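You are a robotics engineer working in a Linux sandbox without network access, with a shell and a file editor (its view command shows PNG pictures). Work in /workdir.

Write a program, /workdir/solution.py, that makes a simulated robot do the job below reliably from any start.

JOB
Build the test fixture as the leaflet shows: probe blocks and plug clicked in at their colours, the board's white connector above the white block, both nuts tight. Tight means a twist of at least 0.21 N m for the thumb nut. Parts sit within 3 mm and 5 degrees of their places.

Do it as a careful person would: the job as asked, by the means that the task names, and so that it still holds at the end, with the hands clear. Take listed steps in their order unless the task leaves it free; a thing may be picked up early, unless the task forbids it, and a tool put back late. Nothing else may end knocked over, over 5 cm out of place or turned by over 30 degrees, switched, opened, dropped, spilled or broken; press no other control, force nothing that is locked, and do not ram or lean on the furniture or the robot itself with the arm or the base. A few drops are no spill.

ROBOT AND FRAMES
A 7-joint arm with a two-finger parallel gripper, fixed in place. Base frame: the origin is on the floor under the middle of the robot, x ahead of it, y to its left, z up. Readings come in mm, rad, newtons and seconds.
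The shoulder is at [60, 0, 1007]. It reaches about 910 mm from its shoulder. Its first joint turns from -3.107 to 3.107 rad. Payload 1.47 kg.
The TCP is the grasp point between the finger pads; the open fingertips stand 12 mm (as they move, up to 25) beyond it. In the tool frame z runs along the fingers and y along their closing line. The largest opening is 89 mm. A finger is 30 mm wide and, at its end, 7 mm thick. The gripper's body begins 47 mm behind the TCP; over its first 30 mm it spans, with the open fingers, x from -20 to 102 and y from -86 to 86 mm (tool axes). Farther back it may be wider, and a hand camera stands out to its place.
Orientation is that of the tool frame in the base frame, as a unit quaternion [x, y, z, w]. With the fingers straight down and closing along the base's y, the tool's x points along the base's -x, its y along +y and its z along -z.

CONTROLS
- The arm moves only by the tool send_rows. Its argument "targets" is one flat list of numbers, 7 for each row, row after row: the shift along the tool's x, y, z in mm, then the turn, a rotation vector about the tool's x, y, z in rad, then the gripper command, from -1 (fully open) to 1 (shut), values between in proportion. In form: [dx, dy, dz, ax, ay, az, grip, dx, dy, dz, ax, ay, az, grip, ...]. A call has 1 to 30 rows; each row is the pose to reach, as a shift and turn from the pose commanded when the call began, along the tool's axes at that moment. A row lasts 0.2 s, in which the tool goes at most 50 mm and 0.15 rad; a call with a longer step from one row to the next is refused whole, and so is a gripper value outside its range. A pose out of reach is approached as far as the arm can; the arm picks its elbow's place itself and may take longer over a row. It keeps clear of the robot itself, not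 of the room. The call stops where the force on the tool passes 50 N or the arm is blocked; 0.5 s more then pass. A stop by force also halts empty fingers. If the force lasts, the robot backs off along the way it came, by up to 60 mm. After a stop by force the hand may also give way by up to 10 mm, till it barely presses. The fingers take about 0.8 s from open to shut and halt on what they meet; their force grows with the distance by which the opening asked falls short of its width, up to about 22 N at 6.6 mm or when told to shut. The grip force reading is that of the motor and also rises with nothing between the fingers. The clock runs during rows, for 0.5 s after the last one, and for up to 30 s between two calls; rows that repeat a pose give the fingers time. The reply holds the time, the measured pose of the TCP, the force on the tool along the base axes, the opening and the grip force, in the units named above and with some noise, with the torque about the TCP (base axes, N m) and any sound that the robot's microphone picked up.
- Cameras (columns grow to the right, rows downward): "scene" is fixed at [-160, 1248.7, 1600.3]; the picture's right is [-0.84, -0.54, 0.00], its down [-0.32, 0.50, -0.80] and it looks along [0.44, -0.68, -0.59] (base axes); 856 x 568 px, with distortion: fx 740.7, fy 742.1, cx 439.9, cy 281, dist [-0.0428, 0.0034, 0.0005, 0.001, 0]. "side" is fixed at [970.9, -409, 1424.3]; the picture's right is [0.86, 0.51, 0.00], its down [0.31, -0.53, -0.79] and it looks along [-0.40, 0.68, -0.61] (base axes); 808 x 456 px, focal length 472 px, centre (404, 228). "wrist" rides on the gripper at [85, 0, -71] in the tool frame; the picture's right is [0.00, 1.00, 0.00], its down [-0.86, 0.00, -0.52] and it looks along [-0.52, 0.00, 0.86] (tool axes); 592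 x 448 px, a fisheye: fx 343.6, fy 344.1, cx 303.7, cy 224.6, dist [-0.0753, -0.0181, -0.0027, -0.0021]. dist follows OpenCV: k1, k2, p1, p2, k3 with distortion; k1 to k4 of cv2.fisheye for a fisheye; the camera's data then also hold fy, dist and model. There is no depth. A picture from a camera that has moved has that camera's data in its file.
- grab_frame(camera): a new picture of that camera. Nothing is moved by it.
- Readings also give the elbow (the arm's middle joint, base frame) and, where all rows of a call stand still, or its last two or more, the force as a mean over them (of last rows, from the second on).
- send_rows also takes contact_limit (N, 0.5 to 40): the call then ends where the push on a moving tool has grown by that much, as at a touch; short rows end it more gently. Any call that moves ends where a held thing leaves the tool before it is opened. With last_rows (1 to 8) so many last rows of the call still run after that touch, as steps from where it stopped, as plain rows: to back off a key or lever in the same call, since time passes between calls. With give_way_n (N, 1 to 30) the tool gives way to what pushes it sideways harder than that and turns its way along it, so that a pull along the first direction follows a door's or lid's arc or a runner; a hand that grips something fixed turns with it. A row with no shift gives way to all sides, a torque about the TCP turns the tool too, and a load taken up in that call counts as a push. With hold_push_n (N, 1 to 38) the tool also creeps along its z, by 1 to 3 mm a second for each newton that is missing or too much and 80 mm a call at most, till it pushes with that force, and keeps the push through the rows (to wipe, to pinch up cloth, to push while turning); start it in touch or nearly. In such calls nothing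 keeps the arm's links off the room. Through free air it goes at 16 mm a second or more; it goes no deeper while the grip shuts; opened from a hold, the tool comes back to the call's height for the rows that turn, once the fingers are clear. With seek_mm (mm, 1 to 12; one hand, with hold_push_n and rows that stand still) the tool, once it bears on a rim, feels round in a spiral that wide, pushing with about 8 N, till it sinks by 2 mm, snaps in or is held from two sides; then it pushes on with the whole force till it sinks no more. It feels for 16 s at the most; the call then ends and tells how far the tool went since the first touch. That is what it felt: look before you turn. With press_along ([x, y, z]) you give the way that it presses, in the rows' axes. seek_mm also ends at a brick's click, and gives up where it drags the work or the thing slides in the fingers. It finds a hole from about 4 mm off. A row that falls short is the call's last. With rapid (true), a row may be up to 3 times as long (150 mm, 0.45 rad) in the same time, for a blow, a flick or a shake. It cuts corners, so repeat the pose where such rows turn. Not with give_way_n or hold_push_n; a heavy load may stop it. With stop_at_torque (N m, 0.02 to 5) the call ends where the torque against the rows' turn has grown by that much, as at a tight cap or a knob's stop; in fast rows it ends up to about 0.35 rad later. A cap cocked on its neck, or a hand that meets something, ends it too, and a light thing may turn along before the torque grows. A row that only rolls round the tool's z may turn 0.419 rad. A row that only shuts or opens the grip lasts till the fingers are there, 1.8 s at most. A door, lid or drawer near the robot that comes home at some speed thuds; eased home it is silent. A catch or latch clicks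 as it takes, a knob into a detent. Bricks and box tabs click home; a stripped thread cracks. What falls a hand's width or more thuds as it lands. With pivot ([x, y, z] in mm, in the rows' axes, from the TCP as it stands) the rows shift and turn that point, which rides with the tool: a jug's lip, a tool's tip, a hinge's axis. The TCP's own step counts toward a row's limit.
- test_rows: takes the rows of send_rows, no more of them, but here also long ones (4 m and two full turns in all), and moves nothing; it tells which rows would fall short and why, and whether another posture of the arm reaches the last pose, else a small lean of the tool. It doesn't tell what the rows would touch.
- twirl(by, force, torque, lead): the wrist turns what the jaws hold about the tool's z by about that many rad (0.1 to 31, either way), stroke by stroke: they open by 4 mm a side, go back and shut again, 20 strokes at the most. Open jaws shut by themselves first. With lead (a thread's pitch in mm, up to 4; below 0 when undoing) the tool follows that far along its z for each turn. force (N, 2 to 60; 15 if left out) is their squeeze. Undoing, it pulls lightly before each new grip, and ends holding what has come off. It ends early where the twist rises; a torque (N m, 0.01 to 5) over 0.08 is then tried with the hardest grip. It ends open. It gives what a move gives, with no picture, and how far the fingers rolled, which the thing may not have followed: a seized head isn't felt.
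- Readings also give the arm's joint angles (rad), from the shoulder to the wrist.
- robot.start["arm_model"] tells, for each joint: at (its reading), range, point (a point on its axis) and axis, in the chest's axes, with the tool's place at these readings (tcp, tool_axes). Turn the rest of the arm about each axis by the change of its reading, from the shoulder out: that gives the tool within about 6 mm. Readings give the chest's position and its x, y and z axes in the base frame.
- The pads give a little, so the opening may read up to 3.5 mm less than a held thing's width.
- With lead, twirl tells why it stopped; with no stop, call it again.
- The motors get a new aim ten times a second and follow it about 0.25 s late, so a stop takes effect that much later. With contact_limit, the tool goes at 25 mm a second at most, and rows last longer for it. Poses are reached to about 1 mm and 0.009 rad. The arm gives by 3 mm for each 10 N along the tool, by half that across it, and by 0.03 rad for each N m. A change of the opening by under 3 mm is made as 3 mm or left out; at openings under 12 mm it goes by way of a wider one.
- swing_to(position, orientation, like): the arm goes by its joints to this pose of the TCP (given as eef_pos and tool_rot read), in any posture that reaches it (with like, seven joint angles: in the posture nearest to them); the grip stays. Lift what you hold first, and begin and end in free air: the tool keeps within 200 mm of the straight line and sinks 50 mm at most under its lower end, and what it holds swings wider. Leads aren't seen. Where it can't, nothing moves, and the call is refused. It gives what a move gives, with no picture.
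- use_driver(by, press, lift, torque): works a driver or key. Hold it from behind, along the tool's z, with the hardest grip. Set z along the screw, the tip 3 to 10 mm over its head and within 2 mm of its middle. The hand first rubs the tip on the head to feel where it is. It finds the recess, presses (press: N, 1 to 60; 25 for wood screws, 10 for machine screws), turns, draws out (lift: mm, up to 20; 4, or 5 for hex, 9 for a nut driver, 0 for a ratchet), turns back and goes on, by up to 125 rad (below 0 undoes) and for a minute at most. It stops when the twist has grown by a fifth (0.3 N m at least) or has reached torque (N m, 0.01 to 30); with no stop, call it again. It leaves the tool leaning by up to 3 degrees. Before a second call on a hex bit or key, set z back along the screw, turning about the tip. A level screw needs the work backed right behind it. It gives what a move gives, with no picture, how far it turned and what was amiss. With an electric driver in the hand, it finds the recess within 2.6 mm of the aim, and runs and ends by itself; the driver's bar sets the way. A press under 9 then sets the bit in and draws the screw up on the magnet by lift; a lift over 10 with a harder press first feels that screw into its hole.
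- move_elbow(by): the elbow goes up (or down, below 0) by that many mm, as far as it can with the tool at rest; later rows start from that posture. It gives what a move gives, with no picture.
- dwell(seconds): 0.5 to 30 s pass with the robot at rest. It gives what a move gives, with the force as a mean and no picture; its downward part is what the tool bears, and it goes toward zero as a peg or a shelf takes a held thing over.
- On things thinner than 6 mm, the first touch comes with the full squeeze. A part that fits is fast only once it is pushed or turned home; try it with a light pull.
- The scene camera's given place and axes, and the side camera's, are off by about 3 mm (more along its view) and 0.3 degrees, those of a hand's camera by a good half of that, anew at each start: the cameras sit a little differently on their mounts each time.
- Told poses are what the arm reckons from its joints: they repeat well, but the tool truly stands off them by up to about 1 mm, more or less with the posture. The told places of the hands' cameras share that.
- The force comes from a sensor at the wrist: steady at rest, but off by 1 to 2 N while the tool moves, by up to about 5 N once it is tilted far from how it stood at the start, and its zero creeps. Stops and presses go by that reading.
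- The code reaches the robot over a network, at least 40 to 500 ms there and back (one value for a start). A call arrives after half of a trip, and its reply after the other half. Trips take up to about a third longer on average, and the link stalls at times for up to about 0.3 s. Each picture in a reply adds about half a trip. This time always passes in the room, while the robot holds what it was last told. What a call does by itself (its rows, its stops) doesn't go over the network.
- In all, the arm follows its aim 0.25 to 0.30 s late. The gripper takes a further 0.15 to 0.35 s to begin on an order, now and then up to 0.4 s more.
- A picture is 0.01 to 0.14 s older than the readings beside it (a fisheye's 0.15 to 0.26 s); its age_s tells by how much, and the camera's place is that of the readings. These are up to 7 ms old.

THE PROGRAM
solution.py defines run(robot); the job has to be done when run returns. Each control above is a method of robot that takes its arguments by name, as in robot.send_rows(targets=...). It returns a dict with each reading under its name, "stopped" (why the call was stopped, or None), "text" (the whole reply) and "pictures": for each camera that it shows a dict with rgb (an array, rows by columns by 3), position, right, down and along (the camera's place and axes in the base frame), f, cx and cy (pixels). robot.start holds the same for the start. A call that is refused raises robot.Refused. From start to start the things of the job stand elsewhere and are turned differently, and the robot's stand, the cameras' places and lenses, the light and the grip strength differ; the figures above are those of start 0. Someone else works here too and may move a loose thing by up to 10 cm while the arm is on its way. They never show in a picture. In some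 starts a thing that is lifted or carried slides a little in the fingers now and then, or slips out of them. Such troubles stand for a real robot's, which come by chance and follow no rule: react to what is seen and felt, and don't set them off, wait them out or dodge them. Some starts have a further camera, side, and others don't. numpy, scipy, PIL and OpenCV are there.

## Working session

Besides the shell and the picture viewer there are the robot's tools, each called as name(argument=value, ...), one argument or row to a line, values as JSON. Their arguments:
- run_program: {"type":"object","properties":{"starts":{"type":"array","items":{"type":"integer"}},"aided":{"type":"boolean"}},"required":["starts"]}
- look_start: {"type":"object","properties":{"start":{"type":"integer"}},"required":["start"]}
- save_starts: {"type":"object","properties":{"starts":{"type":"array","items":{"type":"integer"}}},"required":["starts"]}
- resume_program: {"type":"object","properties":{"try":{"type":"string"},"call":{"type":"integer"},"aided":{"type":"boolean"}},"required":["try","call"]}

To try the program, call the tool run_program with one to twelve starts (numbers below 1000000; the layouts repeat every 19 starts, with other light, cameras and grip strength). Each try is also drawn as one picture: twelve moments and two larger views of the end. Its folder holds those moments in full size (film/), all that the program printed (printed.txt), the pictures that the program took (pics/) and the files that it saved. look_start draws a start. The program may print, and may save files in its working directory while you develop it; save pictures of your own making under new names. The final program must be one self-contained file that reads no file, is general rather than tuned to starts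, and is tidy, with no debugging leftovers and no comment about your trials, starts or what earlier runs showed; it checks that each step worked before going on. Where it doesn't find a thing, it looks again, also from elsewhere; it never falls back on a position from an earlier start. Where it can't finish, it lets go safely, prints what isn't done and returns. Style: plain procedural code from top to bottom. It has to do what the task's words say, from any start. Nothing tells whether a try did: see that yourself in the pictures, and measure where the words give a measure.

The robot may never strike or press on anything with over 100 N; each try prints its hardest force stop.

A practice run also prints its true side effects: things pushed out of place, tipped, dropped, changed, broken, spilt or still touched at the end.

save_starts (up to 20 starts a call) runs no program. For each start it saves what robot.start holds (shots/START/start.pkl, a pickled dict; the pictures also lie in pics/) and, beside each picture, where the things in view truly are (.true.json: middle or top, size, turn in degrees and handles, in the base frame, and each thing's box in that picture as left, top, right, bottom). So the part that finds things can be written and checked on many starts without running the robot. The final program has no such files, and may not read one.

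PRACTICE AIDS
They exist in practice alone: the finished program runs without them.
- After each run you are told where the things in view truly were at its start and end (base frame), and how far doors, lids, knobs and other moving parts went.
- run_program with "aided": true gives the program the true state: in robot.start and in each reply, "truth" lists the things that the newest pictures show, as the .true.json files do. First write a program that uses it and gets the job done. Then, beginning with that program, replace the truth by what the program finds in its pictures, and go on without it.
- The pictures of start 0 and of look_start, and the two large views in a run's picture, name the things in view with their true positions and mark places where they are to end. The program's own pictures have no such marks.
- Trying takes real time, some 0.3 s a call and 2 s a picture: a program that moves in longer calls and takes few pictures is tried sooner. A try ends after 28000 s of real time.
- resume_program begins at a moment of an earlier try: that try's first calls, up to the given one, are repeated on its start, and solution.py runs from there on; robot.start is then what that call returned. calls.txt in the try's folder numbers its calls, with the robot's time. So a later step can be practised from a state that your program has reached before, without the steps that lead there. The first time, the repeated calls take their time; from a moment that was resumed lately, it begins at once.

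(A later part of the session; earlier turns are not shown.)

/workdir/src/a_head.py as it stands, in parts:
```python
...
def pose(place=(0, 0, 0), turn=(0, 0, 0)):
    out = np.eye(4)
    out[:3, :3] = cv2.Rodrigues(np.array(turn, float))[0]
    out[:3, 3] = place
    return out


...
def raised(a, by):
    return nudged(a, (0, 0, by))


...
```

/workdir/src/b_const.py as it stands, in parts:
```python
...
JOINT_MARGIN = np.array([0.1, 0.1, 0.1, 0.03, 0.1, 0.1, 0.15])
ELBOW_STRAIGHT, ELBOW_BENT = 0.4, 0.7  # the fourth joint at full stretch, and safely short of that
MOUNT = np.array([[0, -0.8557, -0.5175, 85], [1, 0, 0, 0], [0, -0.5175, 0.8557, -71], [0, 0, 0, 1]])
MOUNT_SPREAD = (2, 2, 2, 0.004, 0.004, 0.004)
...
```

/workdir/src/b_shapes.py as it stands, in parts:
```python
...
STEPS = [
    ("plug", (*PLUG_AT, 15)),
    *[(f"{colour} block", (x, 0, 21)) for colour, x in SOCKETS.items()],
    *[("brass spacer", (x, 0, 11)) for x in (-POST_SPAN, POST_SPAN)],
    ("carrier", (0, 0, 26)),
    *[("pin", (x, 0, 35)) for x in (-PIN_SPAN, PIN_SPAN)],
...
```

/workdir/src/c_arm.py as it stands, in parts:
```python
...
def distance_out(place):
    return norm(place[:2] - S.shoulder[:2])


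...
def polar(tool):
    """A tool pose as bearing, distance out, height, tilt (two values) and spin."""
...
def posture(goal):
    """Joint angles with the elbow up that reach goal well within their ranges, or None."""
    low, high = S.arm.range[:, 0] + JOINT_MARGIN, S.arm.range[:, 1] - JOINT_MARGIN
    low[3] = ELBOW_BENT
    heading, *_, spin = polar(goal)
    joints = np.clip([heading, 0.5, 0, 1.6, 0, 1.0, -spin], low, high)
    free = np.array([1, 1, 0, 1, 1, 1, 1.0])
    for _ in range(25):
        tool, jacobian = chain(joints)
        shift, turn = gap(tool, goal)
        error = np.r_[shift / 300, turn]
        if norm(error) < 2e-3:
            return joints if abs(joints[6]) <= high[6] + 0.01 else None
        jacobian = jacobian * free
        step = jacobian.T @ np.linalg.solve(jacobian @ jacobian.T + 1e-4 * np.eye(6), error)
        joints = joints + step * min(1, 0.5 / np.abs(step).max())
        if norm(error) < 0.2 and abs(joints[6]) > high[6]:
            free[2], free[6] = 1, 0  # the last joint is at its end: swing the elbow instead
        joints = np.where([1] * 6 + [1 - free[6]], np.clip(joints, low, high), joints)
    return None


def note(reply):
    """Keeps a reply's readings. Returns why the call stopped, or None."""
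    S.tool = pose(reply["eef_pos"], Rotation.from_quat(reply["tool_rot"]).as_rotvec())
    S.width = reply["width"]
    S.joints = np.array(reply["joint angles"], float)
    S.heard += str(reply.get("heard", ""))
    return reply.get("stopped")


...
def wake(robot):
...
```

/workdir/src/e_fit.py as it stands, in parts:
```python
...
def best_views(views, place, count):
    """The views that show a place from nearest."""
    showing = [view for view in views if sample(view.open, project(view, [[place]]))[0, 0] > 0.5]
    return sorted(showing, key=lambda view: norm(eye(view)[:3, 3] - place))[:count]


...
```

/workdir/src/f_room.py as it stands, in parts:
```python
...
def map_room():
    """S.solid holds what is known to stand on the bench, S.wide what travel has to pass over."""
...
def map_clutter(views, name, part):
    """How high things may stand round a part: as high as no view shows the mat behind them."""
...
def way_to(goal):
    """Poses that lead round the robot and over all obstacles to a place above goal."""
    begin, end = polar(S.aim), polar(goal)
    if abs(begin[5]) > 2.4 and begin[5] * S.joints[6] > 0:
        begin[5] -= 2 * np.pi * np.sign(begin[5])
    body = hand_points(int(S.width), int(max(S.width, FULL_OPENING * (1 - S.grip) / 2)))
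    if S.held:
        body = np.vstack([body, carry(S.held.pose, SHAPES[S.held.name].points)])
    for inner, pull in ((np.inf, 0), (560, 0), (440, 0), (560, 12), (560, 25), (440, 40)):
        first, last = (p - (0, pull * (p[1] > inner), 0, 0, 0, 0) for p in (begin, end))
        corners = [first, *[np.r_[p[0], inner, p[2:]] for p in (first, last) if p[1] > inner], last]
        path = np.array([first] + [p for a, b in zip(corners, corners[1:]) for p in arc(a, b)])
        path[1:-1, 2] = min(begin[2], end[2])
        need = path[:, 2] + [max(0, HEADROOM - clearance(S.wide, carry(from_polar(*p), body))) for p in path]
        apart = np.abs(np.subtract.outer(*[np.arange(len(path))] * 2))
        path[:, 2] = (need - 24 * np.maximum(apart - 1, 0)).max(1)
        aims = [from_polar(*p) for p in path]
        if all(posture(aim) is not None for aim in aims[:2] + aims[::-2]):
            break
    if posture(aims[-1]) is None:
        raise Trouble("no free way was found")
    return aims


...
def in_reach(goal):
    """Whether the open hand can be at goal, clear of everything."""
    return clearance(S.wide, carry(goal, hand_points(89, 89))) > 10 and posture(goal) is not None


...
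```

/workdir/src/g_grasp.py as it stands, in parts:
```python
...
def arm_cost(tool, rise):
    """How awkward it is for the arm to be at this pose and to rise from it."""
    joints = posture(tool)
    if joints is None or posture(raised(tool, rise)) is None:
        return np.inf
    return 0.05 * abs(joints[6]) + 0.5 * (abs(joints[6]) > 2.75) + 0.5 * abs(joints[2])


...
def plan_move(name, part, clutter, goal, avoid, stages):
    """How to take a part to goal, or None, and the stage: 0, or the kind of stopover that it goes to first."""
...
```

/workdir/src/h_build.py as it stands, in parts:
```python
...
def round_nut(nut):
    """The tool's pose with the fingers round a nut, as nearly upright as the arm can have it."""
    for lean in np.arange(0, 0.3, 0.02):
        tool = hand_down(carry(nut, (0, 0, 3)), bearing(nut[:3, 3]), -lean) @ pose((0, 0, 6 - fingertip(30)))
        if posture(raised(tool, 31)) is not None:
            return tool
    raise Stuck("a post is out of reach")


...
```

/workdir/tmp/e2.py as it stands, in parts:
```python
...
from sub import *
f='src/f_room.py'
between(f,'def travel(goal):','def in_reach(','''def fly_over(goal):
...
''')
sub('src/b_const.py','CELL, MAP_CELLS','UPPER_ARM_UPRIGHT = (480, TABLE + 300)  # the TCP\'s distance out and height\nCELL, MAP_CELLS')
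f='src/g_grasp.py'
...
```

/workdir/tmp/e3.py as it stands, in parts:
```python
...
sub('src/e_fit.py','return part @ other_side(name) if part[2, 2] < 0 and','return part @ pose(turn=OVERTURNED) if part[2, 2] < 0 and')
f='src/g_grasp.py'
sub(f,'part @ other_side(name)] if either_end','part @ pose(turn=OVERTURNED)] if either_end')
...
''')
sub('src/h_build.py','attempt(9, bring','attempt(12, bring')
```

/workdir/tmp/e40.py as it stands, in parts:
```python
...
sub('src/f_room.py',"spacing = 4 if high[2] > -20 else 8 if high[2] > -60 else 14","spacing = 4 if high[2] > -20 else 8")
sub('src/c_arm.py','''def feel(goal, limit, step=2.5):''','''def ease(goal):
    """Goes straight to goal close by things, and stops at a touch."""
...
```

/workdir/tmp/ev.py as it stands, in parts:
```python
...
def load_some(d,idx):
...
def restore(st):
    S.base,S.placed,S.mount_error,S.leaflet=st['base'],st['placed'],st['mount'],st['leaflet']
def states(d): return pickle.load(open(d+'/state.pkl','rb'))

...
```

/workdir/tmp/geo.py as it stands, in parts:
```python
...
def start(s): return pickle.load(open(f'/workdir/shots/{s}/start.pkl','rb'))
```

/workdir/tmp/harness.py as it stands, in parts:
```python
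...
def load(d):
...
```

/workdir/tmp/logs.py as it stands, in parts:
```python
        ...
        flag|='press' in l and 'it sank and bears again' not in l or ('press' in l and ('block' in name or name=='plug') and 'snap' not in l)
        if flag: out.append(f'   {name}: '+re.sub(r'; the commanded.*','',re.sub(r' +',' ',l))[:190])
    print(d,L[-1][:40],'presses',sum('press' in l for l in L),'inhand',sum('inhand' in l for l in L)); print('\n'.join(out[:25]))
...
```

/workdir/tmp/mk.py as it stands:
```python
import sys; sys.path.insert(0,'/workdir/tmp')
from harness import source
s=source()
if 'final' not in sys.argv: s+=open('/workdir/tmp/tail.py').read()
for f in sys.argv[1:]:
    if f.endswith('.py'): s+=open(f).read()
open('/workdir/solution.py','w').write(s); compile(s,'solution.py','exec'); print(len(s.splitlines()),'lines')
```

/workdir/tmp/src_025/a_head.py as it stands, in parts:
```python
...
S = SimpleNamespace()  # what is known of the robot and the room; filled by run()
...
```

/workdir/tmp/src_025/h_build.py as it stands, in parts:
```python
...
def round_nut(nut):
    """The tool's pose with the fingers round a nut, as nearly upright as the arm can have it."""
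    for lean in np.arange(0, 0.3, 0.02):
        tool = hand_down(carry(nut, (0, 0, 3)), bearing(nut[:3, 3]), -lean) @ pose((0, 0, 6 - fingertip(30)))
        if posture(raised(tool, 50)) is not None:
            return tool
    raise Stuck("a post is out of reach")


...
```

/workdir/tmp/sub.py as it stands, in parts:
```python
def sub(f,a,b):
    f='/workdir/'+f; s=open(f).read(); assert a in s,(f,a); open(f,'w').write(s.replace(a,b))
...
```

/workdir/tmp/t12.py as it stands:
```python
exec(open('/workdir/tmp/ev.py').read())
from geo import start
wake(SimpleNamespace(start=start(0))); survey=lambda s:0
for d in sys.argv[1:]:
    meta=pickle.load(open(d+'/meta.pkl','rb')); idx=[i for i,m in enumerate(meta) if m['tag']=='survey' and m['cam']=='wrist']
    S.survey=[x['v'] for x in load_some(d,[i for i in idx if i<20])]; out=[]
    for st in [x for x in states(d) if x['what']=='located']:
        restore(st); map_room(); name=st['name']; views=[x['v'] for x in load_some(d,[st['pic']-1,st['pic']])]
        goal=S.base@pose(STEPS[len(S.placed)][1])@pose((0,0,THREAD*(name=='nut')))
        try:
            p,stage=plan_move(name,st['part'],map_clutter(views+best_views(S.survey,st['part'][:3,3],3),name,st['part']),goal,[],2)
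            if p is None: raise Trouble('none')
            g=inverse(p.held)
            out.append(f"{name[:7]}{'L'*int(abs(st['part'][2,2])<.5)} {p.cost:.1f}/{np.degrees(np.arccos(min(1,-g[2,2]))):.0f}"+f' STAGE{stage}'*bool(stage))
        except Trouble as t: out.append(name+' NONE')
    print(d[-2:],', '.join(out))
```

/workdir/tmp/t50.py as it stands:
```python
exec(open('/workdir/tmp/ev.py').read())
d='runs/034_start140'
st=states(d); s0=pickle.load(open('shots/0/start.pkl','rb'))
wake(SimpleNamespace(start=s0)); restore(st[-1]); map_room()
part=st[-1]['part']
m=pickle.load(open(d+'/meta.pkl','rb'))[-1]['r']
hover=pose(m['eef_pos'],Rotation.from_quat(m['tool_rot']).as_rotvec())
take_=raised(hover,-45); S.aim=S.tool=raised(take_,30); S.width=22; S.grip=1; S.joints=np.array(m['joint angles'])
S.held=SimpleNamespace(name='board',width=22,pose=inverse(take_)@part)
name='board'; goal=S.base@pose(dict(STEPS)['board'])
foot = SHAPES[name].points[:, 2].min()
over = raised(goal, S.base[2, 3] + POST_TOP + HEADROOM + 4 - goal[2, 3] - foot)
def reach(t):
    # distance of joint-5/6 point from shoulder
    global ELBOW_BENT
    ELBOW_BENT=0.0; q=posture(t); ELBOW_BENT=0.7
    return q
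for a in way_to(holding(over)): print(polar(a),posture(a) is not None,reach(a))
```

```bash
cd /workdir && (python tmp/t12.py runs/034_start{148,152,153,156,161} > tmp/a.txt 2>&1 &  python tmp/t12.py runs/034_start{159,165} runs/029_start{133,134,135} > tmp/b.txt 2>&1; wait); cat tmp/a.txt tmp/b.txt; python tmp/logs.py runs/034_start1{48,52,53,55,56,59,61,65,67} | cut -c1-170
```

```text
48 plug 1.3/0, red blo 2.3/0, yellow  2.3/0, blue bl 2.4/0, white b 3.3/0, brass s 2.8/23, brass s 2.9/23, carrier 1.6/0, pin 2.3/0, pin 2.3/0, board 1.8/0, black s 1.3/0, black s 1.3/0, clear p 2.5/30, nut 1.5/0, nut 2.0/8
52 plug 1.4/0, red blo 2.3/0, yellow  2.3/0, blue bl 2.4/0, white b 2.4/0, brass s 2.9/23, brass s 2.9/23, carrier 1.4/0, pin 2.4/0, pin 3.3/8, board 2.5/15, black s 1.3/0, black s 2.1/15, clear p 2.1/23, nut 1.5/0, nut 2.5/15
53 plug 1.3/0, red blo 2.9/0, yellow  2.9/0, blue bl 2.3/0, white b 2.3/0, brass s 2.9/23, brass s 2.8/23, carrier 2.5/0, pin 2.3/0, pin 2.3/0, board 2.5/15, black s 1.3/0, black s 1.3/0, clear p 1.2/0, nut 1.5/0, nut 1.5/0
56 plug 1.3/0, red blo 2.3/0, yellow  2.3/0, blue bl 2.4/0, white b 2.4/0, brass s 2.9/23, brass s 2.9/23, carrier 2.5/8, pin 2.4/0, pin 2.4/0, board NONE, board 1.8/0, black s 1.3/0, black s 1.8/8, clear p 1.2/0, nut 3.3/23, nut 1.9/8
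61 plug 2.0/0, red blo 2.3/0, yellow  2.4/0, blue bl 2.3/0, white b 2.4/0, white b 3.1/0, brass s 2.9/23, brass s 2.9/23, carrier 2.2/0, pin 2.4/0, pin 2.4/0, board 2.8/23, black s 1.3/0, black s 1.3/0, clear p 2.1/15, nut 1.5/0, nut 1.5/0
59 plug 1.7/8, red blo 2.7/0, yellow  2.3/0, blue bl 2.4/0, white b 2.4/0, brass s 2.8/23, brass s 2.9/23, carrier 1.4/0, pin 2.5/0, pin 2.4/0, board 4.3/45, black s 1.3/0, black s 1.3/0, clear p 1.4/8, nut 1.5/0, nut 1.5/0
65 plug 1.3/0, red blo 2.2/0, yellow  2.3/0, yellow  2.7/0, blue bl 3.2/0, white b 3.2/0, brass s 2.8/23, brass s 2.8/23, carrier 1.6/0, pin 2.3/0, pin 2.4/0, board 1.8/0, black s 1.3/0, black s 1.3/0, clear p 1.1/0, nut 1.5/0, nut 1.5/0, nut 1.5/0
33 plug 1.4/0, red blo 2.3/0, yellow  2.3/0, blue bl 2.4/0, white b 2.4/0, brass s 2.9/23, brass s 2.9/23, carrier 1.4/0, pin 2.4/0, pinL 9.2/30 STAGE1, pin 2.4/0, pin 3.3/8, board 2.5/15, black s 1.3/0, black s 2.1/15, clear p 2.1/23, nut 1.5/0, nut 2.5/15
34 plug 1.3/0, red blo 2.9/0, yellow  2.9/0, blue bl 2.3/0, white b 2.3/0, brass s 2.9/23, brass s 2.8/23, carrier 2.5/0, pin 2.3/0, pin 2.3/0, board 2.2/8, black s 1.3/0, black s 1.3/0, clear p 1.2/0, nut 1.5/0, nut 1.5/0
35 plug 1.3/0, red blo 2.3/0, yellow  2.3/0, blue bl 2.4/0, blue bl 2.4/0, white b 2.4/0, brass s 2.9/23, brass s 2.9/23, carrier 1.6/0, pin 2.4/0, pin 2.4/0, board 3.7/38, black s 2.1/15, black s 1.8/8, black s 1.3/0, clear p 1.2/0, nut 1.5/0, nut 1.9/8, nut 1.9/8
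runs/034_start148 [634 1256s] == done nut presses 7 inhand 16
   blue block: [175 288s] press part [17.52 0.14 21.23] F [-8.6 -7.4 24.8] w 34.0 snap
   blue block: [176 290s] press part [17.52 0.18 21.23] F [-0.1 2.7 0.2] w 34.0 
   nut: [574 926s] twirl [375.6 351.1 883.5] [0.7, 0.2, -0.1] [-0.03, 0.1, -0.01] None None {'fingers rolled': 18.5}
   nut: [575 988s] twirl [375.3 350.6 880.5] [0.5, 0.2, -0.1] [-0.02, 0.07, -0.01] None None {'fingers rolled': 15.533}
   nut: [576 1024s] twirl [375.7 351. 879.3] [0.1, 0.0, -0.1] [0.01, 0.02, -0.01] the twist at the wrist rose to the torque asked for None {'fingers rolled': 4.276}
   nut: [582 1030s] tighten None
   nut: [626 1153s] twirl [580.2 420.5 883.4] [0.2, -0.2, -0.2] [0.02, 0.04, 0.0] None None {'fingers rolled': 18.675}
   nut: [627 1215s] twirl [580.4 420.4 881.1] [0.4, -0.4, -0.3] [0.06, 0.08, -0.01] None None {'fingers rolled': 15.533}
   nut: [628 1250s] twirl [580.4 420.7 881.1] [0.7, 0.0, -0.3] [0.0, 0.11, -0.01] the twist at the wrist rose to the torque asked for None {'fingers rolled': 3.77}
   nut: [634 1256s] tighten None
runs/034_start152 [635 1388s] == done nut presses 11 inhand 16
   plug: [74 149s] press part [-88.13 -46.27 18.4 ] F [8.5 5.3 5.1] w 38.0 
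   plug: [75 151s] press part [-87.81 -46.05 14.4 ] F [ 2.5 1. 23.4] w 38.0 snap
   plug: [76 153s] press part [-87.94 -46.16 14.6 ] F [10.4 6.8 0.9] w 38.0 
   red block: [109 211s] press part [-51.01 0.51 21.19] F [-11.6 -8.8 23.9] w 34.0 snap
   red block: [110 213s] press part [-51.01 0.41 21.19] F [-1. -0.7 2.3] w 34.0 
   yellow block: [140 264s] press part [-16.96 0.54 21.45] F [-10.4 -7.1 24.3] w 34.0 snap
   yellow block: [141 266s] press part [-16.95 0.44 21.45] F [0. 0.4 0.3] w 34.0 
   blue block: [174 325s] press part [17.7 0.28 21.26] F [-12.7 -9. 25.8] w 34.0 snap
   blue block: [175 327s] press part [17.6 0.2 21.26] F [ 0.2 2.9 -0.1] w 34.0 
   white block: [208 387s] press part [52.22 0.35 21.63] F [-10.2 -8. 25. ] w 34.0 snap
   white block: [209 389s] press part [52.26 0.35 21.64] F [ 3.2 1.1 -0.2] w 34.0 
   nut: [575 1040s] twirl [477.6 365.4 884. ] [0.3, 0.1, 0.5] [-0.03, 0.01, 0.03] None None {'fingers rolled': 19.024}
   nut: [576 1102s] twirl [477.7 365.3 881.3] [0.5, 0.3, 0.4] [-0.07, 0.03, 0.05] None None {'fingers rolled': 15.708}
   nut: [577 1137s] twirl [477.1 365.4 880.8] [0.6, 0.2, 0.3] [-0.05, 0.05, 0.04] the twist at the wrist rose to the torque asked for None {'fingers rolled': 3.176}
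   nut: [583 1144s] tighten None
   nut: [627 1283s] twirl [690.8 351.8 887.2] [1.0, 0.8, 0.2] [-0.14, 0.12, 0.03] None None {'fingers rolled': 18.675}
   nut: [628 1346s] twirl [691. 351.8 885. ] [0.9, 0.8, 0.1] [-0.13, 0.11, 0.02] None None {'fingers rolled': 15.533}
   nut: [629 1381s] twirl [691.1 351.2 885.1] [0.6, 0.7, 0.2] [-0.12, 0.06, 0.01] the twist at the wrist rose to the torque asked for None {'fingers rolled': 3.578}
   nut: [635 1388s] tighten None
runs/034_start153 [638 1338s] == done nut presses 8 inhand 16
   red block: [115 204s] press part [-51.99 -0.13 21.18] F [-10.1 -3.8 24.7] w 34.0 snap
   red block: [116 206s] press part [-51.96 -0.14 21.18] F [ 2.8 2.3 -0.4] w 34.0 
   yellow block: [151 270s] press part [-17.37 -0.21 21.34] F [-12.6 -5.7 25.8] w 34.0 snap
   yellow block: [152 272s] press part [-17.28 -0.18 21.34] F [-0.7 2.5 2.2] w 34.0 
   blue block: [182 327s] press part [16.85 -0.13 21.13] F [-11.5 -5.9 24.1] w 34.0 snap
   blue block: [183 329s] press part [16.89 -0.19 21.13] F [-0.9 -0.3 2.5] w 34.0 
   nut: [582 1003s] twirl [626.2 344.3 883.7] [-0.1, 0.6, -0.1] [-0.07, -0.01, 0.01] None None {'fingers rolled': 18.675}
   nut: [583 1067s] twirl [625.7 343.9 880.4] [-0.2, 0.8, 0.3] [-0.1, -0.01, 0.02] None None {'fingers rolled': 15.708}
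   nut: [584 1102s] twirl [625.9 344.1 879.5] [-0.4, 0.9, 0.2] [-0.1, -0.04, 0.01] the twist at the wrist rose to the torque asked for None {'fingers rolled': 3.578}
   nut: [590 1108s] tighten None
   nut: [630 1231s] twirl [470.8 194.2 882. ] [-0.3, 0.7, 0.0] [-0.08, -0.04, 0.02] None None {'fingers rolled': 18.326}
   nut: [631 1296s] twirl [470.4 193.9 878.2] [-0.5, 1.0, 0.1] [-0.12, -0.07, 0.02] None None {'fingers rolled': 15.708}
   nut: [632 1332s] twirl [470.5 194. 876.6] [-0.4, 0.9, 0.1] [-0.12, -0.06, 0.01] the twist at the wrist rose to the torque asked for None {'fingers rolled': 4.014}
   nut: [638 1338s] tighten None
runs/034_start155 [704 1457s] == done nut presses 7 inhand 16
   plug: [78 123s] !! take the plug is no longer where it was
   red block: [134 219s] !! reply thud stopped in row 4: the held thing left the tool
   red block: [134 219s] !! travel the red block slipped out of the fingers
   red block: [134 219s] !! insert the red block slipped out of the fingers
   red block: [140 226s] plan cost 4.2 w 34/50 tip [ 8. 0. -8.] lean 0 spin -3.1 t 0.8
   red block: [151 257s] !! UNWOUND [-1.77 -0.17 1.54 2.58 0.32 0.59 2.87] [-0.25 0.21 -0.01 1.57 0. 1.36 -0. ]
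   yellow block: [188 329s] inhand err [ 0.56 -0.01 2.96] tilt 0/1 dyaw -0.4 
   white block: [252 443s] !! reply thud stopped in row 7: the held thing left the tool
   white block: [252 443s] !! travel the white block slipped out of the fingers
   white block: [252 443s] !! insert the white block slipped out of the fingers
   board: [488 818s] inhand err [ 0.5 -0.35 2.61] tilt 0/2 dyaw -0.3 
   board: [495 845s] press part [-0.7 0.31 54.68] F [ 1.8 -2. 7.8] w 22.0 
   nut: [645 1127s] twirl [ 486.4 -367.2 884.6] [0.5, 0.7, -0.9] [-0.08, 0.06, -0.01] None None {'fingers rolled': 19.024}
   nut: [646 1190s] twirl [ 486.1 -366.6 882.9] [0.2, 0.7, -1.0] [-0.09, 0.01, -0.01] None None {'fingers rolled': 15.708}
   nut: [647 1225s] twirl [ 486.3 -367.4 883.1] [0.2, 0.3, -0.6] [-0.02, 0.02, 0.0] the twist at the wrist rose to the torque asked for None {'fingers rolled': 3.194}
   nut: [653 1231s] tighten None
   nut: [696 1355s] twirl [ 460.2 -152.1 883.5] [0.4, 0.4, -0.4] [-0.02, 0.06, -0.01] None None {'fingers rolled': 18.326}
   nut: [697 1416s] twirl [ 460.1 -152.2 880.2] [0.2, -0.1, -0.3] [0.03, 0.01, -0.01] None None {'fingers rolled': 15.708}
   nut: [698 1451s] twirl [ 460. -152.2 878.7] [0.6, 0.0, -0.2] [0.02, 0.08, -0.01] the twist at the wrist rose to the torque asked for None {'fingers rolled': 4.067}
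   nut: [704 1457s] tighten None
runs/034_start156 [675 1339s] == done nut presses 8 inhand 16
   red block: [112 177s] press part [-51.51 0.17 21.1 ] F [-14. -2. 25.] w 33.9 snap
   red block: [113 179s] press part [-51.59 0.21 21.1 ] F [-1.4 -1.2 2.3] w 33.9 
   blue block: [174 277s] press part [17.58 -0.23 20.92] F [-13.7 -0.9 25.2] w 33.9 snap
   blue block: [175 279s] press part [17.51 -0.16 20.92] F [-1. -0.4 1.9] w 33.9 
   board: [390 608s] plan None
   board: [419 644s] survey 9
   board: [419 644s] free spot [284.2 503.8 740. ]
   board: [419 644s] plan cost 5.6 w 22/38 tip [0. 4. 6.] lean 60 spin -0.8 t 13.4
   board: [419 644s] plan None
   board: [442 700s] set down
   nut: [621 1016s] twirl [572.1 -6.2 883.2] [-0.3, -0.3, 0.3] [0.04, -0.03, 0.01] None None {'fingers rolled': 18.5}
   nut: [622 1080s] twirl [572. -5.9 881.1] [0.2, -0.4, 0.3] [0.05, 0.03, 0.01] None None {'fingers rolled': 15.708}
   nut: [623 1114s] twirl [571.9 -5.9 880.8] [0.0, -0.4, 0.4] [0.07, 0.0, 0.0] the twist at the wrist rose to the torque asked for None {'fingers rolled': 3.613}
   nut: [629 1120s] tighten None
   nut: [667 1233s] twirl [727.1 144.4 883.7] [0.1, 0.0, 0.4] [0.01, 0.0, 0.01] None None {'fingers rolled': 18.675}
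   nut: [668 1299s] twirl [728. 144.2 881.1] [0.1, 0.0, 0.6] [0.01, 0.0, 0.01] None None {'fingers rolled': 15.708}
   nut: [669 1333s] twirl [726.6 144.2 880.1] [-0.1, -0.1, 0.4] [0.01, -0.01, 0.01] the twist at the wrist rose to the torque asked for None {'fingers rolled': 3.875}
   nut: [675 1339s] tighten None
runs/034_start159 [647 1364s] == done nut presses 8 inhand 16
   plug: [81 152s] !! UNWOUND [ 2.67 -0.72 -0.64 2.81 -0.68 0.8 0.92] [ 1.48 0.21 0.02 1.57 -0.01 1.37 0.01]
   plug: [82 156s] !! travel the arm stopped on its way: fell short
   plug: [85 163s] !! UNWOUND [-0.27 0.83 2.4 2.72 -0.76 0.98 0.76] [ 1.48 0.21 0.03 1.56 -0. 1.37 0. ]
   plug: [92 173s] !! UNWOUND [ 1.74 -0.79 0.24 2.89 0.23 0.75 -0.15] [ 1.45 0.21 0.05 1.56 -0.01 1.36 0.01]
   plug: [93 177s] !! travel the arm stopped on its way: fell short
   plug: [96 184s] !! UNWOUND [ 0.1 0.9 2.15 2.62 -1.02 1.13 1.07] [ 1.46 0.21 0.05 1.57 -0.01 1.36 0.01]
   red block: [122 228s] press part [-51.66 0.11 21.44] F [ -5.3 -11.8 25.7] w 34.0 snap
   red block: [123 230s] press part [-51.69 0.04 21.44] F [-2.1 1.1 1.9] w 34.0 
   yellow block: [156 284s] press part [-17.08 0. 21.69] F [ -5.5 -13.2 25.3] w 34.0 snap
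   yellow block: [157 286s] press part [-17.08 -0.1 21.69] F [-0.8 -1.5 2.2] w 34.0 
   blue block: [190 343s] press part [18.01 0.26 21.43] F [ -5. -13.4 25. ] w 34.0 snap
   blue block: [191 345s] press part [18.01 0.2 21.43] F [ 1.5 -2.2 1.7] w 34.0 
   nut: [586 1026s] twirl [192.3 505.7 883.2] [-0.6, -0.2, -0.3] [0.02, -0.09, 0.01] None None {'fingers rolled': 18.5}
   nut: [587 1090s] twirl [192.4 505.7 880.3] [-0.7, -0.5, -0.2] [0.07, -0.1, 0.01] None None {'fingers rolled': 15.533}
   nut: [588 1126s] twirl [192.1 506. 879.6] [-0.8, -0.5, -0.4] [0.07, -0.12, 0.01] the twist at the wrist rose to the torque asked for None {'fingers rolled': 4.032}
   nut: [594 1132s] tighten None
   nut: [639 1260s] twirl [408.2 506. 883.4] [-0.6, -0.3, -0.3] [0.04, -0.09, 0.01] None None {'fingers rolled': 18.5}
   nut: [640 1323s] twirl [408.1 505.8 880.4] [-0.7, 0.0, -0.4] [-0.01, -0.09, 0.01] None None {'fingers rolled': 15.708}
   nut: [641 1358s] twirl [408.3 506.1 880.1] [-0.7, -0.1, -0.5] [0.01, -0.1, 0.02] the twist at the wrist rose to the torque asked for None {'fingers rolled': 3.578}
   nut: [647 1364s] tighten None
runs/034_start161 [648 1394s] == done nut presses 8 inhand 16
   red block: [111 202s] press part [-51.18 0.58 21.37] F [-11.6 -7.6 25.2] w 33.8 snap
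   red block: [112 204s] press part [-51.11 0.5 21.37] F [0.8 2.2 0. ] w 33.8 
   yellow block: [142 261s] press part [-16.59 0.41 21.42] F [-11.4 -6. 24.3] w 33.8 snap
   yellow block: [143 263s] press part [-16.61 0.32 21.42] F [-0.1 -0.7 -0.1] w 33.8 
   blue block: [168 304s] inhand err [-0.12 0.14 2.96] tilt 0/1 dyaw -0.2 
   white block: [192 350s] !! take the white block is no longer where it was
   white block: [222 408s] press part [51.25 0.46 21.45] F [-11.8 -8.4 24.8] w 33.8 snap
   white block: [223 410s] press part [51.21 0.42 21.53] F [ 0.3 -0.5 0.1] w 33.8 
   carrier: [321 576s] inhand err [ 0.15 -0.34 5.1 ] tilt 0/1 dyaw -0.0 SLID [0.21 0.07 5.61] [ 0.06 1.19 -0.01] err [ 0.26 -0.54 -0.51] tilt 1/1 dyaw -0.0
   carrier: [330 591s] !! feel the carrier slipped out of the fingers
   carrier: [330 591s] !! insert the carrier slipped out of the fingers
   nut: [589 1060s] twirl [493.6 433.9 883.6] [0.4, -0.3, -0.2] [0.05, 0.06, 0.01] None None {'fingers rolled': 18.675}
   nut: [590 1123s] twirl [493.7 434.4 880.3] [0.6, -0.2, -0.4] [0.04, 0.08, 0.01] None None {'fingers rolled': 15.708}
   nut: [591 1157s] twirl [493.6 434. 879.9] [0.5, -0.3, -0.3] [0.06, 0.08, 0.01] the twist at the wrist rose to the torque asked for None {'fingers rolled': 3.56}
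   nut: [597 1164s] tighten None
   nut: [640 1288s] twirl [646.7 281.2 884.3] [0.5, -0.3, 0.0] [0.04, 0.06, 0.01] None None {'fingers rolled': 18.675}
   nut: [641 1353s] twirl [645.5 281.4 881.5] [0.4, -0.3, 0.4] [0.05, 0.05, 0.01] None None {'fingers rolled': 15.708}
   nut: [642 1388s] twirl [646.4 281.2 881.3] [0.3, -0.4, 0.4] [0.06, 0.05, 0.0] the twist at the wrist rose to the torque asked for None {'fingers rolled': 3.578}
   nut: [648 1394s] tighten None
runs/034_start165 [686 1314s] == done nut presses 10 inhand 16
   red block: [113 180s] press part [-51.21 -0.05 21.22] F [-10. 4.5 24. ] w 34.0 snap
   red block: [114 182s] press part [-51.17 -0.04 21.22] F [-1. 0.3 2.9] w 34.0 
   yellow block: [140 218s] !! reply thud stopped in row 7: the held thing left the tool
   yellow block: [140 218s] !! travel the yellow block slipped out of the fingers
   yellow block: [140 218s] !! insert the yellow block slipped out of the fingers
   yellow block: [170 267s] press part [-17.25 -0.11 21.24] F [-10.7 4.7 24. ] w 34.0 snap
   yellow block: [171 269s] press part [-17.31 -0.14 21.23] F [-0.8 0. 2.5] w 34.0 
   blue block: [204 320s] press part [17.04 -0.1 21.09] F [-10.8 1.5 25. ] w 34.0 snap
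   blue block: [205 322s] press part [17.06 -0.05 21.08] F [-0.9 -0.2 2.6] w 34.0 
   blue block: [212 339s] !! UNWOUND [ 1.5 -0.24 -1.91 2.12 -0.27 0.96 -2.92] [-0.45 0.21 -0.02 1.57 0. 1.36 -0.01]
   white block: [241 386s] press part [51.38 0.1 20.74] F [-9.2 1.7 24.3] w 34.0 snap
   white block: [242 388s] press part [51.33 0.06 20.74] F [2.6 0.6 0.2] w 34.0 
   white block: [249 406s] !! UNWOUND [ 1.85 -0.28 -2.26 1.99 -0.26 0.99 -2.94] [-0.44 0.21 -0.03 1.57 0.01 1.36 -0.01]
   nut: [571 855s] refit [-0.01 0.02 0.08] err [56.16 55.97 0.05] tilt 0/0 dyaw 0.0 hover 0.91
   nut: [575 862s] !! reply None stopped in row 3: the held thing left the tool
   nut: [575 862s] !! move the nut slipped out of the fingers
   nut: [575 862s] !! take the nut slipped out of the fingers
   nut: [595 886s] refit [ 0.02 -0.14 -0.17] err [56.89 55.14 -0.2 ] tilt 0/0 dyaw 0.0 hover 0.90
   nut: [624 988s] twirl [ 371. -154. 882.6] [-0.3, -1.1, 0.5] [0.19, -0.08, 0.04] None None {'fingers rolled': 18.5}
   nut: [625 1050s] twirl [ 370.9 -153.9 880.7] [-0.1, -0.7, 0.4] [0.14, -0.04, 0.04] None None {'fingers rolled': 15.708}
   nut: [626 1085s] twirl [ 370.4 -154.1 880.7] [-0.3, -0.7, 0.4] [0.14, -0.07, 0.05] the twist at the wrist rose to the torque asked for None {'fingers rolled': 3.63}
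   nut: [632 1090s] tighten None
   nut: [678 1211s] twirl [ 562.5 -253.1 884.7] [-0.5, -0.9, 0.8] [0.17, -0.11, 0.06] None None {'fingers rolled': 19.024}
   nut: [679 1274s] twirl [ 563.2 -253.4 882.5] [-0.6, -0.9, 0.8] [0.17, -0.12, 0.06] None None {'fingers rolled': 15.708}
   nut: [680 1309s] twirl [ 562.8 -253.7 882.4] [-0.7, -0.8, 0.7] [0.16, -0.14, 0.05] the twist at the wrist rose to the torque asked for None {'fingers rolled': 3.194}
runs/034_start167 [610 1216s] == done nut presses 9 inhand 16
   red block: [110 181s] press part [-50.4 -0.8 20.95] F [ -7.7 -10.1 24.9] w 34.0 snap
   red block: [111 183s] press part [-50.43 -0.89 21.05] F [ 1.2 -1.9 2.2] w 34.0 
   blue block: [173 287s] press part [17.53 -0.78 20.85] F [-9.9 -9.9 24.3] w 34.0 snap
   blue block: [174 289s] press part [17.41 -0.91 20.85] F [ 0.2 -1.3 -0.3] w 34.0 
   clear plate: [497 755s] inhand err [2.13 0.7 0.07] tilt 0/1 dyaw -0.1 
   nut: [550 890s] twirl [376.6 351.9 883.9] [0.6, -0.2, 1.2] [0.03, 0.1, -0.03] None None {'fingers rolled': 18.326}
   nut: [551 951s] twirl [375.8 351.1 881.8] [0.5, 0.0, 1.2] [0.0, 0.1, -0.02] None None {'fingers rolled': 15.708}
   nut: [552 986s] twirl [376.4 352.6 881. ] [0.6, 0.1, 1.1] [-0.02, 0.11, -0.02] the twist at the wrist rose to the torque asked for None {'fingers rolled': 4.049}
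   nut: [558 992s] tighten None
   nut: [602 1112s] twirl [580.7 421.8 884.4] [0.3, -0.1, 0.7] [0.01, 0.05, -0.03] None None {'fingers rolled': 18.675}
   nut: [603 1175s] twirl [580.6 421. 881.9] [0.2, 0.0, 0.6] [-0.01, 0.04, -0.02] None None {'fingers rolled': 15.708}
   nut: [604 1210s] twirl [580.9 422.3 880.6] [0.2, 0.1, 0.7] [-0.02, 0.04, -0.02] the twist at the wrist rose to the torque asked for None {'fingers rolled': 3.595}
   nut: [610 1216s] tighten None
brass spacer  seen min (0.68, 0.5) maxoff 1.1 hover min 0.72
carrier       seen min (0.76, 0.3) maxoff 0.8 hover min 0.71
pin           seen min (0.38, 0.3) maxoff 1.2 hover min 0.97
board         seen min (0.44, 1.4) maxoff 1.4 hover min 0.58
black spacer  seen min (0.65, 0.6) maxoff 1.1 hover min 0.9
clear plate   seen min (0.88, 0.4) maxoff 0.8 hover min 0.91
nut           seen min (0.87, 0.2) maxoff 1.2 hover min 0.8
```

```bash
cd /workdir && python - <<'E'
s=open('tmp/logs.py').read()
s=s.replace("        if flag: out.append","        flag&='twirl' not in l and 'tighten None' not in l and not ('press' in l and ('block' in name or name=='plug')) and not re.search(r'!! (insert|travel|move|take|feel) .*slipped',l)\n        if flag: out.append")
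open('tmp/logs.py','w').write(s)
E
cat > tmp/t51.py <<'E'
exec(open('/workdir/tmp/ev.py').read())
from geo import start
wake(SimpleNamespace(start=start(0))); survey=lambda s:0
d='runs/034_start156'
meta=pickle.load(open(d+'/meta.pkl','rb'))
st=[x for x in states(d) if x['what']=='located' and x['name']=='board'][0]
idx=[i for i,m in enumerate(meta) if m['tag']=='survey' and m['cam']=='wrist' and i>st['pic']]
S.survey=[x['v'] for x in load_some(d,idx)]
restore(st); map_room(); name=st['name']; views=[x['v'] for x in load_some(d,[st['pic']-1,st['pic']])]
goal=S.base@pose(STEPS[len(S.placed)][1])
cl=map_clutter(views+best_views(S.survey,st['part'][:3,3],3),name,st['part'])
print(st['part'], distance_out(st['part'][:3,3]))
for ELBOW_BENT in (0.55,0.7):
    t=time.time(); p,stage=plan_move(name,st['part'],cl,goal,[],2)
    print(ELBOW_BENT,stage,p and (p.cost,polar(p.take),posture(p.take),posture(raised(p.take,70))),time.time()-t)
E
python tmp/t51.py; sed -n '/^GRIPS/,/^}/p' src/b_shapes.py
```

```text
[[ -0.68   0.71   0.18 890.81]
 [ -0.73  -0.66  -0.16  29.96]
 [  0.    -0.24   0.97 758.07]
 [  0.     0.     0.     1.  ]] 831.4569354603631
0.55 1 (np.float64(5.643688816069832), array([  0.05, 822.51, 780.43,  -0.57,  -0.56,  -0.79]), array([ 0.17,  1.41,  0.  ,  0.55, -0.88,  0.84,  1.41]), array([ 0.18,  1.24,  0.  ,  0.67, -0.84,  0.88,  1.36])) 17.427631378173828
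0.7 0 None 27.741101026535034
GRIPS = {
    "plug": ((np.pi / 2, 38, 7, -13, 13, 0), (0, 14, 19, -13, 13, 0.5)),
    **dict.fromkeys(BLOCKS, ((0, 34, 12, -19, -1.5, 0), (np.pi / 2, 24, 17, -19, -1.5, 1))),
    "brass spacer": ((0, 18, 0, -11, 11, 0),),
    "carrier": ((0, 56, 120, -4, 4, 0),),
    "pin": ((0, 14, 0, -5, 5, 0),),
    "board": ((0, 50, 90, -12, -10.4, 0), (np.pi, 50, 90, -12, -10.4, 0),
              (np.pi / 2, 22, 9, -6, 9.5, 0.5), (-np.pi / 2, 22, 9, -6, 9.5, 0.5)),
    "black spacer": ((0, 18, 0, -20, 20, 0),),
    "clear plate": ((0, 56, 120, 9, 17, 0),),
    "nut": ((0, 30, 0, -1.4, 8, 0),),
}
```

```bash
cd /workdir && python - <<'E'
exec(open('tmp/sub.py').read())
sub('src/b_const.py','ELBOW_STRAIGHT, ELBOW_BENT = 0.4, 0.7  # the fourth joint at full stretch, and safely short of that\n','ELBOW_STRAIGHT, ELBOW_LIMIT, ELBOW_BENT = 0.4, 0.55, 0.72  # the fourth joint at, near and well off full stretch\n')
sub('src/c_arm.py','low[3] = ELBOW_BENT','low[3] = ELBOW_LIMIT')
sub('src/c_arm.py','''def note(reply):''','''def at_ease(goal):
    """Whether the arm reaches goal without being nearly at full stretch."""
    joints = posture(goal)
    return joints is not None and joints[3] > ELBOW_BENT


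def note(reply):''')
sub('src/f_room.py','if all(posture(aim) is not None for aim in aims[:2] + aims[::-2]):','if all(map(at_ease, aims[:2] + aims[::-2])):')
sub('src/f_room.py','> 10 and posture(goal) is not None','> 10 and at_ease(goal)')
sub('src/h_build.py','posture(raised(tool, 31))','posture(raised(tool, 50))')
sub('src/g_grasp.py','''    return 0.05 * abs(joints[6]) + 0.5 * (abs(joints[6]) > 2.75) + 0.5 * abs(joints[2])''','''    return 0.05 * abs(joints[6]) + 0.5 * ((abs(joints[6]) > 2.75) + abs(joints[2]) + int(joints[3] < ELBOW_BENT))''')
E
sed -i 's/for ELBOW_BENT in (0.55,0.7):/for ELBOW_LIMIT in (0.55,):/' tmp/t51.py; sed -i 's/global ELBOW_BENT/global ELBOW_LIMIT/; s/ELBOW_BENT=0.0; q=posture(t); ELBOW_BENT=0.7/ELBOW_LIMIT=0.0; q=posture(t); ELBOW_LIMIT=0.55/' tmp/t50.py; python tmp/t51.py | tail -1; python tmp/t50.py | head -3; grep -n "board" runs/034_start156/log.txt | head -3; n=$(grep -n "located board" runs/034_start156/log.txt | head -1 | cut -d: -f1); python tmp/sl.py runs/034_start156 $((n-1)) $((n+18))
```

```text
0.72 1 (np.float64(6.143688816069832), array([  0.05, 822.51, 780.43,  -0.57,  -0.56,  -0.79]), array([ 0.17,  1.41,  0.  ,  0.55, -0.88,  0.84,  1.41]), array([ 0.18,  1.24,  0.  ,  0.67, -0.84,  0.88,  1.36])) 19.307480096817017
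[  0.89 738.51 933.78   0.33  -0.23   0.98] True [ 0.79  0.91  0.    0.88  0.37  1.18 -1.19]
[  0.89 702.81 933.78   0.33  -0.23   0.98] True [ 0.79  0.71  0.    1.21  0.4   1.06 -1.24]
[  0.89 667.11 933.78   0.33  -0.23   0.98] True [ 0.79  0.56  0.    1.44  0.42  0.98 -1.28]
109:[390 608s] located board [890.81  29.96 758.07] err [-1.19  0.96  0.07] tilt 14/14 dyaw 0.3 
122:[450 712s] located board [283.42 504.46 752.11] err [-0.58 -0.54  0.11] tilt 0/0 dyaw 0.3 fallen
130:[477 754s] == done board
108 [390 608s] located board [890.81 29.96 758.07] err [-1.19 0.96 0.07] tilt 14/14 dyaw 0.3 
109 [390 608s] plan None
110 [419 644s] survey 9
111 [419 644s] free spot [284.2 503.8 740. ]
112 [419 644s] plan cost 5.6 w 22/38 tip [0. 4. 6.] lean 60 spin -0.8 t 13.4
113 [419 644s] plan None
114 [419 644s] STAGE 1
115 [428 668s] refit [-0.07 -0.17 0.06] err [-1.26 0.79 0.13] tilt 14/14 dyaw 0.3 hover 0.70
116 [430 673s] feel left 0.1 F [ 0.3 -0.2 0.1] w 37.4 
117 [432 676s] taken F [ 0.2 -0.1 -0.5] w 21.8 
118 [438 695s] feel left 12.1 part [ 42.08 566.23 -11.92] F [ 0.8 -0.6 0.6] w 21.8 TOUCH
119 [442 700s] set down
120 [450 712s] look [284. 504.] 2
121 [450 712s] located board [283.42 504.46 752.11] err [-0.58 -0.54 0.11] tilt 0/0 dyaw 0.3 fallen
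122 [450 712s] plan cost 1.8 w 22/38 tip [ 0. 0. -4.5] lean 0 spin -1.1 t 0.1
123 [457 725s] refit [-0.08 -0.08 0.28] err [-0.66 -0.63 0.39] tilt 0/0 dyaw 0.3 hover 0.64
124 [459 730s] feel left -0.3 F [ 0.1 -0.2 0.3] w 38.2 
125 [461 732s] taken F [ 0. -0.2 -0.4] w 21.8 
126 [465 738s] inhand err [-0.1 0.27 0.29] tilt 0/0 dyaw 0.4 
127 [471 748s] feel left 0.6 part [ 0.28 0.03 52.09] F [-0.1 0. 2.2] w 21.8 
```

```bash
cd /workdir; python tmp/mk.py && python tmp/lint.py
```

```text
1639 lines
unused []
long []
```

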